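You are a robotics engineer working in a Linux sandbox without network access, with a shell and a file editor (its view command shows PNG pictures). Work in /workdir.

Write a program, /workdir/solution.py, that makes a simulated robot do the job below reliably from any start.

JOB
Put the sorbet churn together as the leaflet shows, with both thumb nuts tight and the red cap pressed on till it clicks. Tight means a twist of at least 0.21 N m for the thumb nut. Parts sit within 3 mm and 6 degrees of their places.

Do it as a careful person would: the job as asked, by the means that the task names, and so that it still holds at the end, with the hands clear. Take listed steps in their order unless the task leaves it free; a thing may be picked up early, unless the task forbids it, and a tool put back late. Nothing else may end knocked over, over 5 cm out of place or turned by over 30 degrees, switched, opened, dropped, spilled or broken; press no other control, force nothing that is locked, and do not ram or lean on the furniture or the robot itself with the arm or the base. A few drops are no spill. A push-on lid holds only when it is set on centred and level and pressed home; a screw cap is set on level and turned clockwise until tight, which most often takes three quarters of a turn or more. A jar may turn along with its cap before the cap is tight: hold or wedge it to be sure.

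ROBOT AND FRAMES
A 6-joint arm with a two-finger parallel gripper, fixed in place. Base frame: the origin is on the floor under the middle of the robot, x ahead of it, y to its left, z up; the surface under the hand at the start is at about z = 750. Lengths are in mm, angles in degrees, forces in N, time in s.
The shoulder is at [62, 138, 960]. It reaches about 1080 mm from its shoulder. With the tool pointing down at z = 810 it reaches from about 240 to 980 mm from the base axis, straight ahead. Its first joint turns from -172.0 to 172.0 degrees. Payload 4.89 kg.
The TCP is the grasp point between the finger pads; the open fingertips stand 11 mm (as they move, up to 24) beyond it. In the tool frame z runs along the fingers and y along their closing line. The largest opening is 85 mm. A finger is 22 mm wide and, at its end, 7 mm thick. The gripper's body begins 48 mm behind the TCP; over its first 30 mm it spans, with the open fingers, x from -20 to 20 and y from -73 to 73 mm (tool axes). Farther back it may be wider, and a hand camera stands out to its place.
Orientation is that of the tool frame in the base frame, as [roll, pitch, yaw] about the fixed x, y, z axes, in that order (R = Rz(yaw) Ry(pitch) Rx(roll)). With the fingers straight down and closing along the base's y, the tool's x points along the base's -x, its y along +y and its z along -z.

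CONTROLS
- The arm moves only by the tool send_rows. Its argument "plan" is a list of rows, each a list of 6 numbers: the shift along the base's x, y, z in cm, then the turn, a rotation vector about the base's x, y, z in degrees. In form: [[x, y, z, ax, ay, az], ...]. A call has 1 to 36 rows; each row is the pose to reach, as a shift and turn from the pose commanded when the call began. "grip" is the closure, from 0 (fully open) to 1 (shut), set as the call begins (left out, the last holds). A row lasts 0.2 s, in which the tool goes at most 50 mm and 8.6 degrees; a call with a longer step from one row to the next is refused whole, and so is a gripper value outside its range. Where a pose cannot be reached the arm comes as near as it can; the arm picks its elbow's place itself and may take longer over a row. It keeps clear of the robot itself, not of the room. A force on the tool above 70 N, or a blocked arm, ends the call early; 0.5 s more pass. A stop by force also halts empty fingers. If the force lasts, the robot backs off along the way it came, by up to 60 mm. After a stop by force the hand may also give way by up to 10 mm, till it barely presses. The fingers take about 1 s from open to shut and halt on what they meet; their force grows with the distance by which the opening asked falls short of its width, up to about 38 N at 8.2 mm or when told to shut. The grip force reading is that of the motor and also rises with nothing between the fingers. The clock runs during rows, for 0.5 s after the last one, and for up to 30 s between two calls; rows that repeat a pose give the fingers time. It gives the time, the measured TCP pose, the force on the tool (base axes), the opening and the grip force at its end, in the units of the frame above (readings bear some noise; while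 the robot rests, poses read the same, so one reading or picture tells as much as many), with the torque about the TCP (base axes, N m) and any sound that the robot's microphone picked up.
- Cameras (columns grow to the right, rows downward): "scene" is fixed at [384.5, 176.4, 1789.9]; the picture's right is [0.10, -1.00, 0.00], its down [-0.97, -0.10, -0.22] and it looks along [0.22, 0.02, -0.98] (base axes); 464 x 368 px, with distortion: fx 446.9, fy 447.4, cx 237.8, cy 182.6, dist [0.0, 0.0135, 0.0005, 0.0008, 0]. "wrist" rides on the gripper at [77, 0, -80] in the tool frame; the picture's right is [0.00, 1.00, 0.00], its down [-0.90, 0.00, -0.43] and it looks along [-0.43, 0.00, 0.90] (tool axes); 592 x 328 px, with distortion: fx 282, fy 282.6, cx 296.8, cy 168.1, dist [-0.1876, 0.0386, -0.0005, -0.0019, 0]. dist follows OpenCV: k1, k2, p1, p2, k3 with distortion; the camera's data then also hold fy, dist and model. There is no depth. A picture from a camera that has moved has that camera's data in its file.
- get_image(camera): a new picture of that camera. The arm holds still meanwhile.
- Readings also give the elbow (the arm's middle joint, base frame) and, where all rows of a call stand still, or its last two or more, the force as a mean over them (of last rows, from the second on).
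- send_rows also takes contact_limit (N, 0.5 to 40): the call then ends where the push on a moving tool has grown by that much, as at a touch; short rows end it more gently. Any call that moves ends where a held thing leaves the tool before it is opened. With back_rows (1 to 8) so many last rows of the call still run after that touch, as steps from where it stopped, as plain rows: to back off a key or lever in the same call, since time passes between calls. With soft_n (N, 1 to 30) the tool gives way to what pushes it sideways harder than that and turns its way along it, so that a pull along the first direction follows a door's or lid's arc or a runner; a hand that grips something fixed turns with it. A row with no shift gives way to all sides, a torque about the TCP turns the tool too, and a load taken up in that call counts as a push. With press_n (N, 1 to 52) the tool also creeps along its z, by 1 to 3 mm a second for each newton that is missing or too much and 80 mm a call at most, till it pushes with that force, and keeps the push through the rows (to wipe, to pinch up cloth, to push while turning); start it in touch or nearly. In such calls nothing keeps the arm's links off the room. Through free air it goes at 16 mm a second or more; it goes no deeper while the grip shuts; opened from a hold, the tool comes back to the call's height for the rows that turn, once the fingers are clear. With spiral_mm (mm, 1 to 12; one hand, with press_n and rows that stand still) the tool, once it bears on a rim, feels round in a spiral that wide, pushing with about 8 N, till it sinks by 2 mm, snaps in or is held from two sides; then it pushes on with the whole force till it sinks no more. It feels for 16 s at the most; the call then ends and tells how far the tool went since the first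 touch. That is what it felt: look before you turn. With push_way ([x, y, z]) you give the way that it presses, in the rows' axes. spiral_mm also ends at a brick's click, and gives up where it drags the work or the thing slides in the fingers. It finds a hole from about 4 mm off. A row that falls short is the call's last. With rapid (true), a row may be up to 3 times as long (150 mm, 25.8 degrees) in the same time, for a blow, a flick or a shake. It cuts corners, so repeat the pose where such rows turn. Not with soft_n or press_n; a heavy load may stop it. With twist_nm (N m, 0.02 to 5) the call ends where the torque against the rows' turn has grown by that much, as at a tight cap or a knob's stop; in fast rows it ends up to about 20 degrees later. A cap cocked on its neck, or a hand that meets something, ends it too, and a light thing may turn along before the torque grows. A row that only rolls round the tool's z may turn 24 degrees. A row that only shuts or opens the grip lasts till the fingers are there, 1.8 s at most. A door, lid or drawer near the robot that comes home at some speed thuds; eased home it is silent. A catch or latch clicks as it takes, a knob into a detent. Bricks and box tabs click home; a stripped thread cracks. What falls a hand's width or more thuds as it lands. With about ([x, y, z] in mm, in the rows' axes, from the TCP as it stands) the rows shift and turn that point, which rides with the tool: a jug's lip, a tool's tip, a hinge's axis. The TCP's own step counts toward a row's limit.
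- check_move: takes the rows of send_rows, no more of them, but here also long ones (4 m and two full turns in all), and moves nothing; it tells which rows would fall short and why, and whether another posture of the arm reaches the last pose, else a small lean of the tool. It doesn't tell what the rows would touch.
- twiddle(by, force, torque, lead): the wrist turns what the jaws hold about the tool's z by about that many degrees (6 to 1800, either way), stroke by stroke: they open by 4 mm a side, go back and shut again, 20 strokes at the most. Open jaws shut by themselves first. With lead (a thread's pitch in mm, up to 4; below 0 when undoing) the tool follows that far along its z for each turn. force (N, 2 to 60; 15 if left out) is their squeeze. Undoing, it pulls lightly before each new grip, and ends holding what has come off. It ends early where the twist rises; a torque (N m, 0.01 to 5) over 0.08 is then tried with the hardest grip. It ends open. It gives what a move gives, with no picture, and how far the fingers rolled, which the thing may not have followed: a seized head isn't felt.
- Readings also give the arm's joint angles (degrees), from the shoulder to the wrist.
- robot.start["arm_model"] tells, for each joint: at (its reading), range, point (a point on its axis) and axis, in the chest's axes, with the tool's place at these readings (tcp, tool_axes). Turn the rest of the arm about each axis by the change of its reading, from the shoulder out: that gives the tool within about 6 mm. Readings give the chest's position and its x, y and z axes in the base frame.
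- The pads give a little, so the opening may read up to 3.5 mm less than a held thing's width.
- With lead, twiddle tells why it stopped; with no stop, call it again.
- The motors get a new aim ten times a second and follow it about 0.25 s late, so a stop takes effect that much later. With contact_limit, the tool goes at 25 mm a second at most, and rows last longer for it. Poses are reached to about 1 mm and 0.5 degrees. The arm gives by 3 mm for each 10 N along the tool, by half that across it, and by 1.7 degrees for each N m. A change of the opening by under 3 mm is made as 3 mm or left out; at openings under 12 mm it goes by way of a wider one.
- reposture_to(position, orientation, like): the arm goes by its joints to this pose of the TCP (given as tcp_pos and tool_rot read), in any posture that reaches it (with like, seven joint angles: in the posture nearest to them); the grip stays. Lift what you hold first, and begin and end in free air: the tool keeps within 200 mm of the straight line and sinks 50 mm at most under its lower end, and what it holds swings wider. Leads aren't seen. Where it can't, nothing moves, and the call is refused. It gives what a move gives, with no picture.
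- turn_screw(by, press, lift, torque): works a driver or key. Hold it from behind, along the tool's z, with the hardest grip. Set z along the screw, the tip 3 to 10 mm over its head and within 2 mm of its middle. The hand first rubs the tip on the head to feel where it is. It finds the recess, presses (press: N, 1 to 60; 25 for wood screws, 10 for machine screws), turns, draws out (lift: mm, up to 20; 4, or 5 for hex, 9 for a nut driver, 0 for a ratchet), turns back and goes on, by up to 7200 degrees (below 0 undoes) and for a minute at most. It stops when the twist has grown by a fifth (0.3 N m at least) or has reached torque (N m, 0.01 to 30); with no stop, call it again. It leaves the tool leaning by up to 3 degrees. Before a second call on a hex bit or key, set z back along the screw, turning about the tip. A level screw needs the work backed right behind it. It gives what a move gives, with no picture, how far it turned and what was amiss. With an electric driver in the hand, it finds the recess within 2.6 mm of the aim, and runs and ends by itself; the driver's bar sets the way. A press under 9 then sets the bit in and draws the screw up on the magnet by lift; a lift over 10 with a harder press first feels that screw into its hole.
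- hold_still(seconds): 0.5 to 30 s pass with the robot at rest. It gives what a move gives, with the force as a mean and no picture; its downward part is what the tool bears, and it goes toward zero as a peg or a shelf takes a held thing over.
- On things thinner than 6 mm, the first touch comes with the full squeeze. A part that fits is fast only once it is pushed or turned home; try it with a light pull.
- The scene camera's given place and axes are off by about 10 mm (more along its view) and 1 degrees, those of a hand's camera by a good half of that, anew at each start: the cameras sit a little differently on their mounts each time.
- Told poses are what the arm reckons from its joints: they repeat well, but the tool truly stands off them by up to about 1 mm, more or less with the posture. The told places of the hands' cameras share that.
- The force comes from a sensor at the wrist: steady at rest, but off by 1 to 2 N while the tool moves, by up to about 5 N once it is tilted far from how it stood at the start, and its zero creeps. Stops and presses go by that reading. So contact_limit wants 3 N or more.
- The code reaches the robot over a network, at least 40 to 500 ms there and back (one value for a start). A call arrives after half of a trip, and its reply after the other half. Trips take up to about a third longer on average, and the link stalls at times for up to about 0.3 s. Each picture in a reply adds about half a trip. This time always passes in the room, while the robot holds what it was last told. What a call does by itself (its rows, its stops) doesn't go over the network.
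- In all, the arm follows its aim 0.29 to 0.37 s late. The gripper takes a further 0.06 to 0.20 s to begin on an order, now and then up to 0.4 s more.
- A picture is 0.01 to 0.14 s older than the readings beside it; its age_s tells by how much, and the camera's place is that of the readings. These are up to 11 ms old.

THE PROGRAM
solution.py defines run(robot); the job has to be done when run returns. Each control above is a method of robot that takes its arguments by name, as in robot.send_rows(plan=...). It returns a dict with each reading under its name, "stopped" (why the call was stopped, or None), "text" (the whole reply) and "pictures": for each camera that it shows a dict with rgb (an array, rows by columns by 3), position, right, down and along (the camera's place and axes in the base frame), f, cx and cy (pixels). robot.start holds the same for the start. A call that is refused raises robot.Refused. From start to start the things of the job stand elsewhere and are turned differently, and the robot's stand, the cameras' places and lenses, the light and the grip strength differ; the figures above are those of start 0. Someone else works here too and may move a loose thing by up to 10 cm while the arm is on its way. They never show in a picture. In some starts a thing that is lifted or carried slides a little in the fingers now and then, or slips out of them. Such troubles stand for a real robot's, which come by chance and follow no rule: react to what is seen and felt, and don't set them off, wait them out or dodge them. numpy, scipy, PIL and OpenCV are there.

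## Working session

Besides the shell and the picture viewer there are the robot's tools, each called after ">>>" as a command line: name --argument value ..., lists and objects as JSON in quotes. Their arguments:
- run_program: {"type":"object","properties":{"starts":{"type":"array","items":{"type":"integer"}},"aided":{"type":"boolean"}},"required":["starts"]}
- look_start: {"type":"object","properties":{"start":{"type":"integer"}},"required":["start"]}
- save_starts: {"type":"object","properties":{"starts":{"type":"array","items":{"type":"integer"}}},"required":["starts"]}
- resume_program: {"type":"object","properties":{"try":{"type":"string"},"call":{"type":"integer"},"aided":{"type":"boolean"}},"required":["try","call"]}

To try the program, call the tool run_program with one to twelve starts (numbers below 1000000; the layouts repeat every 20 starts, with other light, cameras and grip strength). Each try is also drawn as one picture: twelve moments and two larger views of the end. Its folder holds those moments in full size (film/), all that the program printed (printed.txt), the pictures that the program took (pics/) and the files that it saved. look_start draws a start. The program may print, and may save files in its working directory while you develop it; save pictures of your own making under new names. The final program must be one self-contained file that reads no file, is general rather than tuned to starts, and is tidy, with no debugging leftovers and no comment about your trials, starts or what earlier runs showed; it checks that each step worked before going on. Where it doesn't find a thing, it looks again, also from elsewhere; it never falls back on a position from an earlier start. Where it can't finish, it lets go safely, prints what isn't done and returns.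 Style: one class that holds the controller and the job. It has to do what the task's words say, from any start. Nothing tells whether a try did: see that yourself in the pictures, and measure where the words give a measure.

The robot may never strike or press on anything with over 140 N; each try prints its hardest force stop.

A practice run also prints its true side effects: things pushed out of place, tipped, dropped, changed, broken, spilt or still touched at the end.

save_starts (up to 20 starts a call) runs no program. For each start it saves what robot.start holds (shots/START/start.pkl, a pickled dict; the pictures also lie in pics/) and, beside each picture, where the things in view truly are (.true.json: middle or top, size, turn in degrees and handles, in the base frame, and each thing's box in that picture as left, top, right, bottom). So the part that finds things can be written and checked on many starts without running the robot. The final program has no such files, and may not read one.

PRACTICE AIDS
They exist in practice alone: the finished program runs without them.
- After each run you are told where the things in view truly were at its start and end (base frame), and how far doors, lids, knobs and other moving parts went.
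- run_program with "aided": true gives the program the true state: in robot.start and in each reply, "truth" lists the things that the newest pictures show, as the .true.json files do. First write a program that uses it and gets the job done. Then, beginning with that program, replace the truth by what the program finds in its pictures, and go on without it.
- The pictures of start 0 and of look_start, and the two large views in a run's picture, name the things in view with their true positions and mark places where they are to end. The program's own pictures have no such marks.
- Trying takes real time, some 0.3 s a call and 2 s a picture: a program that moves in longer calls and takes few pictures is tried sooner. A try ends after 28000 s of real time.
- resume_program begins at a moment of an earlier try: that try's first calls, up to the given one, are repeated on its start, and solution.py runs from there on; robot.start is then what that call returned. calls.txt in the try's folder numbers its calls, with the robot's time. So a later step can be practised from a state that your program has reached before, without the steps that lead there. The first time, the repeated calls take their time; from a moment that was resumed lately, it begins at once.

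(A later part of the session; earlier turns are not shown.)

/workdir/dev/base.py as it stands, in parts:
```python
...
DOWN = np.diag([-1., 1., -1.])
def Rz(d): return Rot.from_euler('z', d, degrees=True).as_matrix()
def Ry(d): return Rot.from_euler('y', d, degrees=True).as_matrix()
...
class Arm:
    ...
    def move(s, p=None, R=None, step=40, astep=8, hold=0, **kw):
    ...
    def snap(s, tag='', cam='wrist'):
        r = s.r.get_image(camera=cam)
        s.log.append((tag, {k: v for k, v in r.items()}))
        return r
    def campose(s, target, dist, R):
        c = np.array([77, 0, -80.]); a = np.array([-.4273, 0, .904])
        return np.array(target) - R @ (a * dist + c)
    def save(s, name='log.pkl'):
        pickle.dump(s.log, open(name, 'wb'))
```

>>> run_program --starts '[3]' --aided true

```text
start 3: the program ran to its end; ended at 36 s after 28 calls; force stops 0; side effects: none; picture: runs/002_start3/film.png
truly, at the start (base frame, mm): churn pail middle [681.0, 290.0, 828.0], turned -176.0 degrees; churn canister middle [816.0, 518.0, 800.0], turned 178.0 degrees; churn dasher middle [663.0, 551.0, 825.0], turned -122.0 degrees; canister lid middle [545.0, 508.0, 762.0], turned 163.0 degrees; gear bridge middle [514.0, 293.0, 773.0], turned -84.0 degrees; large gear middle [746.0, 137.0, 760.0], turned -86.0 degrees; small gear middle [592.0, 14.0, 778.0], turned 120.0 degrees; churn crank middle [650.0, 144.0, 772.0], turned 127.0 degrees; thumb nut middle [534.0, 75.0, 758.0], turned 177.0 degrees; thumb nut middle [658.0, 23.0, 758.0], turned -91.0 degrees; shaft cap middle [483.0, 32.0, 757.0], turned 117.0 degrees; leaflet middle [915.0, 185.0, 883.0], turned -87.0 degrees
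truly, at the end (base frame, mm): churn pail middle [681.0, 290.0, 828.0], turned -176.0 degrees; churn canister middle [816.0, 518.0, 800.0], turned 178.0 degrees; churn dasher middle [663.0, 551.0, 825.0], turned -122.0 degrees; canister lid middle [545.0, 508.0, 762.0], turned 163.0 degrees; gear bridge middle [514.0, 293.0, 773.0], turned -84.0 degrees; large gear middle [746.0, 137.0, 760.0], turned -86.0 degrees; small gear middle [592.0, 14.0, 778.0], turned 120.0 degrees; churn crank middle [650.0, 144.0, 772.0], turned 127.0 degrees; thumb nut middle [534.0, 75.0, 758.0], turned 177.0 degrees; thumb nut middle [658.0, 23.0, 758.0], turned -91.0 degrees; shaft cap middle [483.0, 32.0, 757.0], turned 117.0 degrees
0, 46.0], 'yaw': -84.0, 'tilt': 0, 'foot_top_z': [750.0, 796.0]}, {'name': 'large gear', 'centre': [746.0, 137.0, 760.0], 'size': [64.0, 64.0, 20.0], 'yaw': -86.0, 'tilt': 0, 'foot_top_z': [750.0, 770.0]}, {'name': 'small gear', 'centre': [592.0, 14.0, 778.0], 'size': [33.0, 33.0, 56.0], 'yaw': 120.0, 'tilt': 0, 'foot_top_z': [750.0, 806.0]}, {'name': 'churn crank', 'centre': [650.0, 144.0, 772.0], 'size': [78.0, 25.0, 44.0], 'yaw': 127.0, 'tilt': 0, 'foot_top_z': [750.0, 794.0]}, {'name': 'thumb nut', 'centre': [534.0, 75.0, 758.0], 'size': [28.0, 28.0, 16.0], 'yaw': 177.0, 'tilt': 0, 'foot_top_z': [750.0, 766.0]}, {'name': 'thumb nut', 'centre': [658.0, 23.0, 758.0], 'size': [28.0, 28.0, 16.0], 'yaw': -91.0, 'tilt': 0, 'foot_top_z': [750.0, 766.0]}, {'name': 'shaft cap', 'centre': [483.0, 32.0, 757.0], 'size': [18.0, 18.0, 14.0], 'yaw': 117.0, 'tilt': 0, 'foot_top_z': [750.0, 764.0]}, {'name': 'leaflet', 'centre': [915.0, 185.0, 883.0], 'size': [420.0, 193.0, 265.0], 'yaw': -87.0, 'tilt': 0, 'foot_top_z': [750.0, 1015.0]}]
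['Refused', 'start']
time: 1.6
tcp_pos: [560.0, 185.0, 1150.0]
tool_rot: [-180.0, 28.4, -176.9]
ft_force: [-0.3, -0.6, -0.3]
ft_torque: [0.11, -0.03, 0.07]
grip_width: 85.2
grip_force: 0.1
joint angles: [6.5, -9.8, 0.0, 109.1, 127.8, 91.7, 3.0]
elbow: [-12.1, -1.0, 1378.9]
joints allow a turn about the tool's z of: [170.0, -170.0]
chest position: [-0.1, 0.0, 959.7]
chest axes: [[1.0, 0.0, 0.0], [0.0, 1.0, 0.0], [0.0, 0.0, 1.0]]
dict_keys(['stopped', 'text', 'time', 'tcp_pos', 'tool_rot', 'ft_force', 'ft_torque', 'grip_width', 'grip_force', 'joint angles', 'elbow', "joints allow a turn about the tool's z of", 'chest position', 'chest axes', 'truth', 'pictures']) dict_keys([])
taken
[941.7, 336.9, 1007.0] [ 941.80815082  336.61080755 1006.86996527]
[946.7, 236.4, 1006.8] [ 947.04174644  236.74785408 1006.86996527]
[952.4, 136.2, 1007.1] [ 952.27534207  136.8849006  1006.86996527]
[957.0, 36.6, 1006.2] [ 957.50893769   37.02194712 1006.86996527]
[888.5, 333.7, 933.9] [889.0505525  333.84589898 933.96996527]
[893.8, 234.0, 933.7] [894.28414812 233.98294551 933.96996527]
[899.3, 133.9, 934.2] [899.51774375 134.11999203 933.96996527]
[904.4, 34.0, 933.5] [904.75133937  34.25703856 933.96996527]
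[800.8, 328.8, 880.7] [801.13140513 329.23825171 880.64239453]
[806.0, 229.1, 880.9] [806.36500075 229.37529824 880.64239453]
[810.9, 128.9, 881.0] [811.59859637 129.51234476 880.64239453]
[816.4, 29.6, 880.3] [816.832192    29.64939129 880.64239453]
```

```bash
cd /workdir; ls runs/002_start3 runs/002_start3/pics; cat runs/002_start3/calls.txt | head -8; python3 -c "
from PIL import Image
import glob
f=sorted(glob.glob('runs/002_start3/pics/*wrist.png'))
print(f)
Image.open(f[-13]).rotate(180).resize((1776,984),Image.LANCZOS).save('pics/a.png')
"
```

```text
runs/002_start3:
calls.txt
film
film.png
log.pkl
pics
printed.txt
solution.py

runs/002_start3/pics:
000_scene.json
000_scene.png
000_wrist.json
000_wrist.png
003_wrist.json
003_wrist.png
006_wrist.json
006_wrist.png
008_wrist.json
008_wrist.png
010_wrist.json
010_wrist.png
013_wrist.json
013_wrist.png
015_wrist.json
015_wrist.png
018_wrist.json
018_wrist.png
020_wrist.json
020_wrist.png
022_wrist.json
022_wrist.png
025_wrist.json
025_wrist.png
027_wrist.json
027_wrist.png
029_wrist.json
029_wrist.png
032_wrist.json
032_wrist.png
1 1.6 s send_rows
2 3.8 s send_rows
3 4.2 s get_image
4 6.7 s send_rows
5 7.1 s get_image
6 8.8 s send_rows
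7 9.2 s get_image
8 10.9 s send_rows
['runs/002_start3/pics/000_wrist.png', 'runs/002_start3/pics/003_wrist.png', 'runs/002_start3/pics/006_wrist.png', 'runs/002_start3/pics/008_wrist.png', 'runs/002_start3/pics/010_wrist.png', 'runs/002_start3/pics/013_wrist.png', 'runs/002_start3/pics/015_wrist.png', 'runs/002_start3/pics/018_wrist.png', 'runs/002_start3/pics/020_wrist.png', 'runs/002_start3/pics/022_wrist.png', 'runs/002_start3/pics/025_wrist.png', 'runs/002_start3/pics/027_wrist.png', 'runs/002_start3/pics/029_wrist.png', 'runs/002_start3/pics/032_wrist.png']
```

View /workdir/pics/a.png

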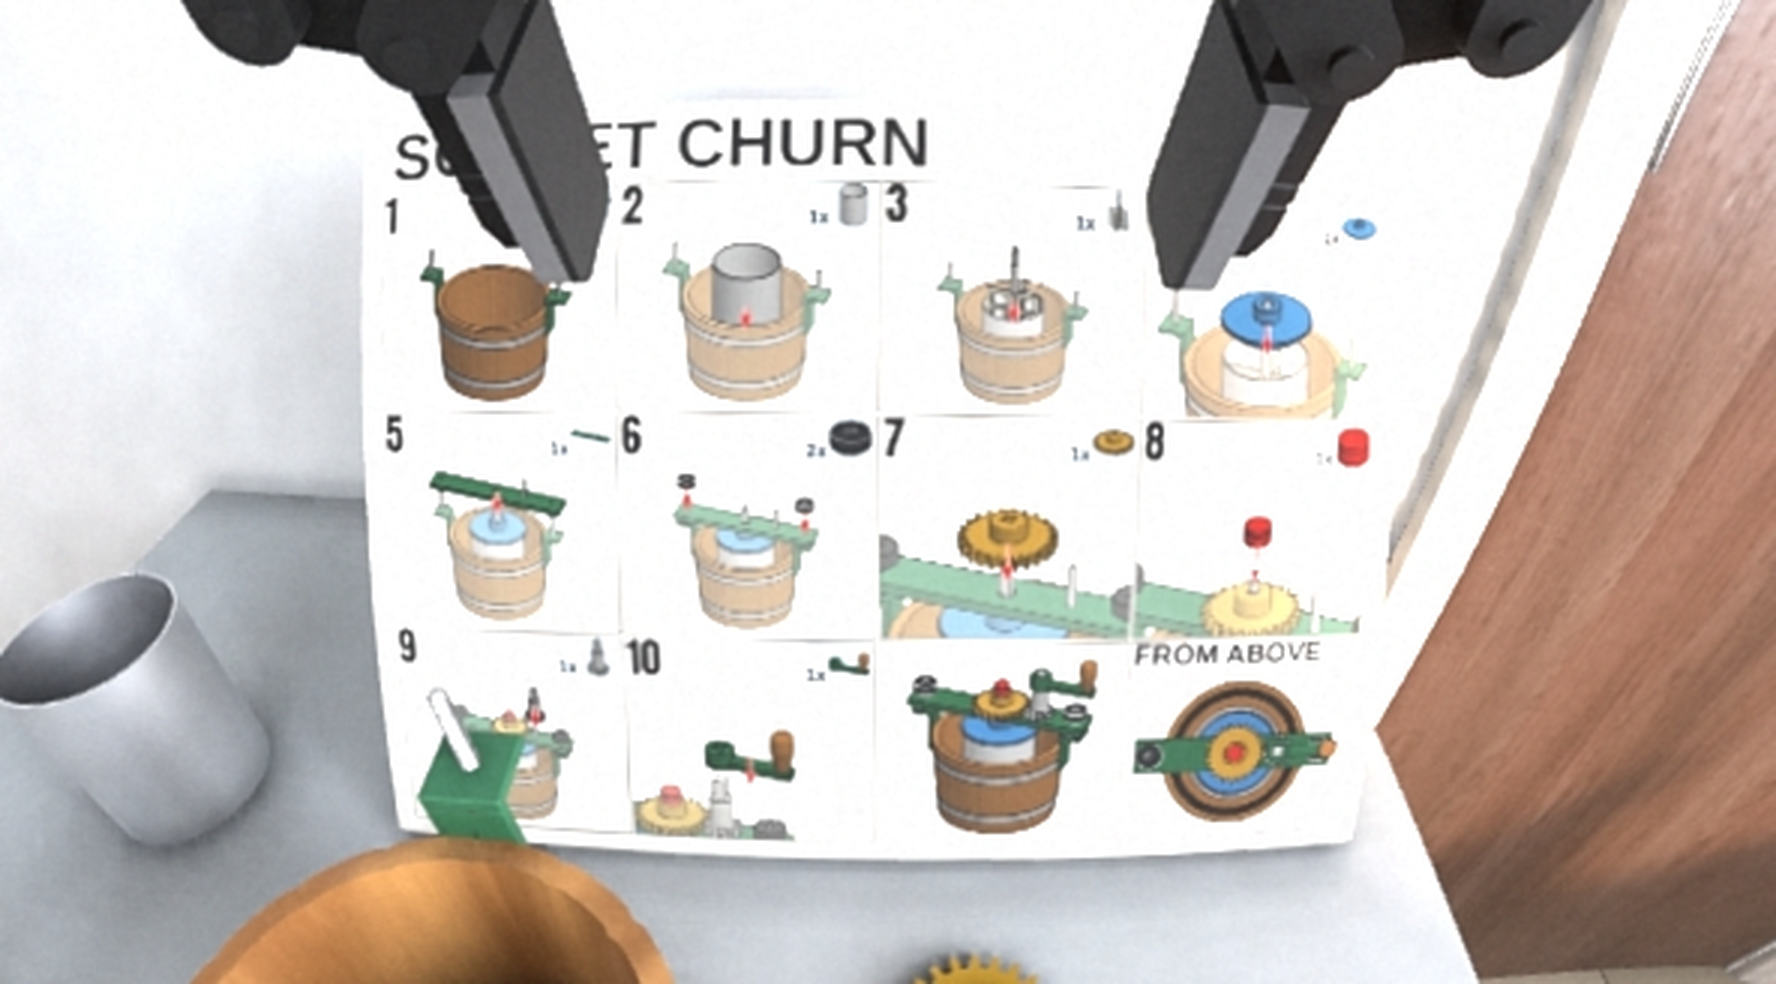

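```bash
cd /workdir; python3 -c "
from PIL import Image
import glob
f=sorted(glob.glob('runs/002_start3/pics/*wrist.png'))[-12:]
M=Image.new('RGB',(4*480,3*480))
for k,x in enumerate(f):
    im=Image.open(x).rotate(180)
    c=(296-120,30,296+120,270) if k<8 else (296-100,70,296+100,270)
    M.paste(im.crop(c).resize((480,480),Image.LANCZOS),((k%4)*480,(k//4)*480))
M.save('pics/a.png')
"
```

```text
(no output)
```

View /workdir/pics/a.png

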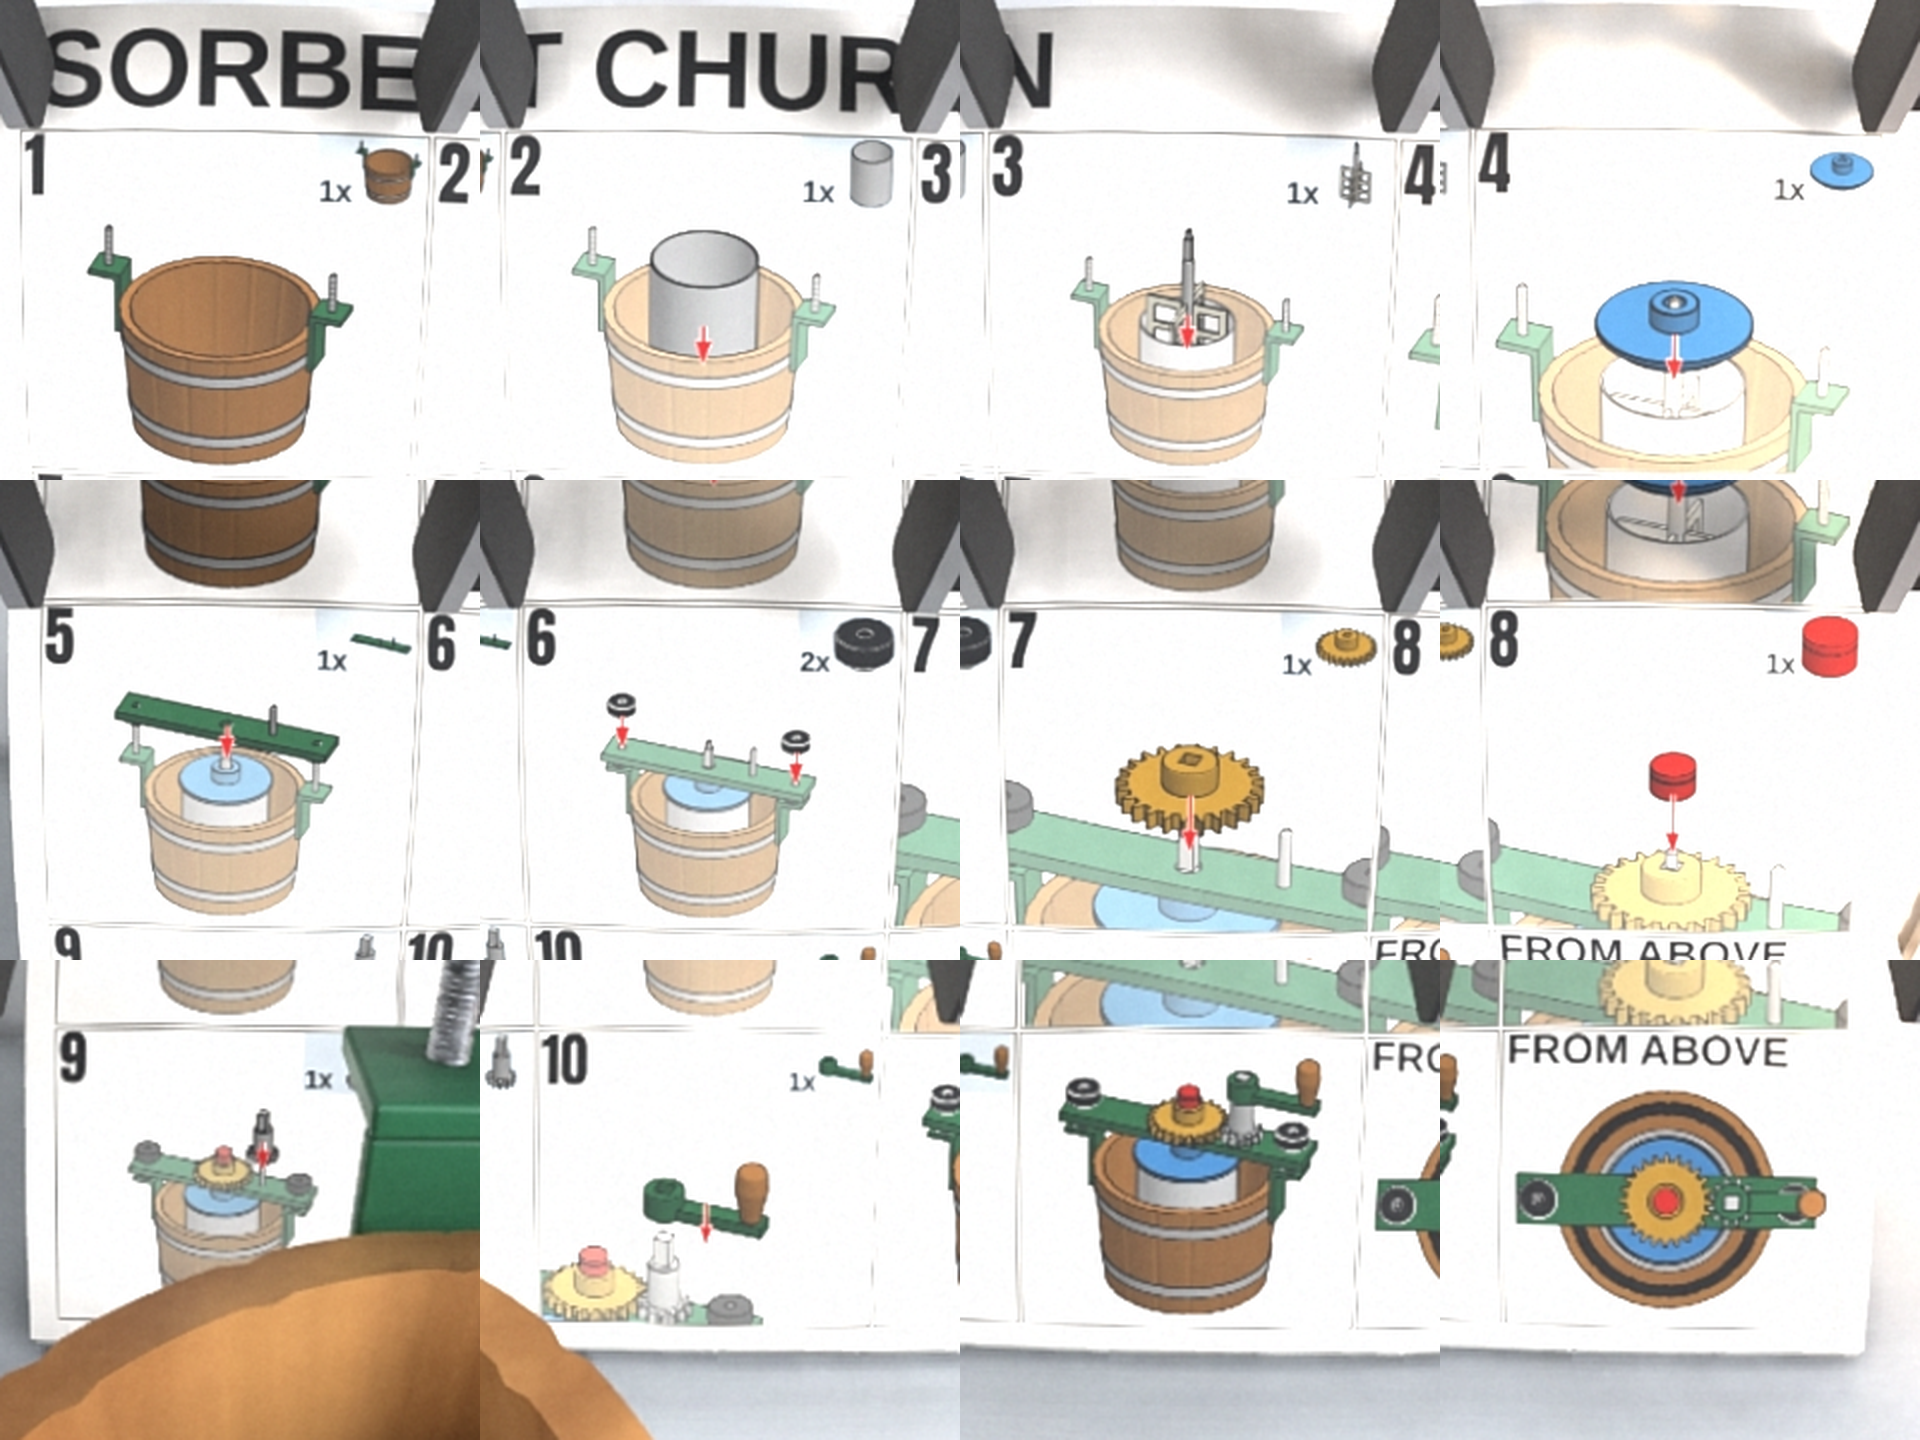

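```bash
cd /workdir; cat dev/base.py > solution.py; cat >> solution.py <<'EOF'
def run(robot):
    a = Arm(robot)
    T = {}
    for t in robot.start['truth']:
        T[t['name']] = t
    print(T.keys())
    def view(name, tgt, views):
        for k, (yaw, tilt, d) in enumerate(views):
            R = Rz(yaw) @ Ry(25.3 - tilt) @ DOWN
            p = a.campose(tgt, d, R)
            a.move([a.p[0], a.p[1], 980])
            a.move([p[0], p[1], 980], R)
            a.move(p, R, contact_limit=10) if False else a.move(p, R, hold=1)
            a.snap(f'{name}_{k}')
    c = lambda n, z: [T[n]['centre'][0], T[n]['centre'][1], z]
    view('dasher', c('churn dasher', 890), [(0, 0, 110), (0, 45, 130), (0, 75, 130), (-45, 75, 130)])
    view('dasher2', c('churn dasher', 790), [(0, 60, 190), (-45, 60, 190)])
    view('small', c('small gear', 780), [(0, 0, 130), (0, 35, 130), (60, 60, 140)])
    view('bridge', c('gear bridge', 765), [(0, 0, 150), (0, 55, 150), (90, 50, 170)])
    view('crank', c('churn crank', 770), [(0, 0, 130), (90, 50, 140), (0, 45, 140)])
    view('large', c('large gear', 760), [(0, 0, 130), (0, 45, 140)])
    view('nut', c('thumb nut', 760), [(0, 0, 125), (0, 55, 130)])
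    view('cap', c('shaft cap', 760), [(0, 0, 125), (0, 55, 130)])
    view('lid', c('canister lid', 760), [(0, 0, 135), (0, 60, 140)])
    view('can', c('churn canister', 850), [(0, 0, 135), (0, 50, 140)])
    view('pail', c('churn pail', 890), [(0, 0, 135), (0, 30, 170), (0, 65, 170)])
    a.move([a.p[0], a.p[1], 1000])
    a.save()
EOF
```

```text
(no output)
```

>>> run_program --starts '[7]' --aided true

```text
start 7: the program ran to its end; ended at 171 s after 113 calls; force stops 1, the hardest at 70 N; side effects: none; picture: runs/003_start7/film.png
truly, at the start (base frame, mm): churn pail middle [815.0, 281.0, 828.0], turned -90.0 degrees; churn canister middle [968.0, 491.0, 800.0], turned -22.0 degrees; churn dasher middle [646.0, 280.0, 825.0], turned 158.0 degrees; canister lid middle [765.0, 472.0, 762.0], turned -13.0 degrees; gear bridge middle [625.0, -37.0, 773.0], turned 86.0 degrees; large gear middle [849.0, 103.0, 760.0], turned 92.0 degrees; small gear middle [727.0, -50.0, 778.0], turned 83.0 degrees; churn crank middle [735.0, 124.0, 772.0], turned -172.0 degrees; thumb nut middle [708.0, 43.0, 758.0], turned -72.0 degrees; thumb nut middle [728.0, -133.0, 758.0], turned -179.0 degrees; shaft cap middle [864.0, -16.0, 757.0], turned -57.0 degrees
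truly, at the end (base frame, mm): churn pail middle [816.0, 274.0, 828.0], turned -79.0 degrees; churn canister middle [968.0, 491.0, 800.0], turned -22.0 degrees; churn dasher middle [646.0, 280.0, 825.0], turned 158.0 degrees; canister lid middle [765.0, 472.0, 762.0], turned -13.0 degrees; gear bridge middle [625.0, -37.0, 773.0], turned 86.0 degrees; large gear middle [849.0, 103.0, 760.0], turned 92.0 degrees; small gear middle [727.0, -50.0, 778.0], turned 83.0 degrees; churn crank middle [735.0, 124.0, 772.0], turned -172.0 degrees; thumb nut middle [708.0, 43.0, 758.0], turned -72.0 degrees; thumb nut middle [728.0, -133.0, 758.0], turned -179.0 degrees; shaft cap middle [864.0, -16.0, 757.0], turned -57.0 degrees
dict_keys(['churn pail', 'churn canister', 'churn dasher', 'canister lid', 'gear bridge', 'large gear', 'small gear', 'churn crank', 'thumb nut', 'shaft cap'])
stopped stopped in row 6: the force on the tool passed its limit at 70 N (the readings are from after the stop); the commanded pose is now the measured one
```

```bash
cd /workdir; cat > dev/mont.py <<'EOF'
import sys, pickle, numpy as np, cv2
def mont(ims, n, out, labels=None):
    h = max(i.shape[0] for i in ims); w = max(i.shape[1] for i in ims)
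    M = np.zeros((h * ((len(ims) + n - 1) // n), w * n, 3), np.uint8)
    for k, im in enumerate(ims):
        im = np.ascontiguousarray(im)
        if labels: cv2.putText(im, str(labels[k]), (3, 14), 0, .5, (255, 0, 255), 1, cv2.LINE_AA)
        M[(k // n) * h:(k // n) * h + im.shape[0], (k % n) * w:(k % n) * w + im.shape[1]] = im
    cv2.imwrite(out, M[..., ::-1])
def up(im, s): return cv2.resize(im, None, fx=s, fy=s, interpolation=cv2.INTER_CUBIC)
EOF
python3 -c "
import sys; sys.path.insert(0,'dev')
from mont import *
L=pickle.load(open('runs/003_start7/log.pkl','rb'))
print([t for t,_ in L])
ims=[up(r['pictures']['wrist']['rgb'][::-1,::-1][:,136:456],1.9) for t,r in L]
mont(ims[:6],3,'pics/a.png',[t for t,_ in L][:6])
mont(ims[6:15],3,'pics/b.png',[t for t,_ in L][6:15])
mont(ims[15:23],3,'pics/c.png',[t for t,_ in L][15:23])
mont([up(r['pictures']['wrist']['rgb'][::-1,::-1],1.5) for t,r in L[23:]],2,'pics/d.png',[t for t,_ in L][23:])
"
```

```text
['dasher_0', 'dasher_1', 'dasher_2', 'dasher_3', 'dasher2_0', 'dasher2_1', 'small_0', 'small_1', 'small_2', 'bridge_0', 'bridge_1', 'bridge_2', 'crank_0', 'crank_1', 'crank_2', 'large_0', 'large_1', 'nut_0', 'nut_1', 'cap_0', 'cap_1', 'lid_0', 'lid_1', 'can_0', 'can_1', 'pail_0', 'pail_1', 'pail_2']
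```

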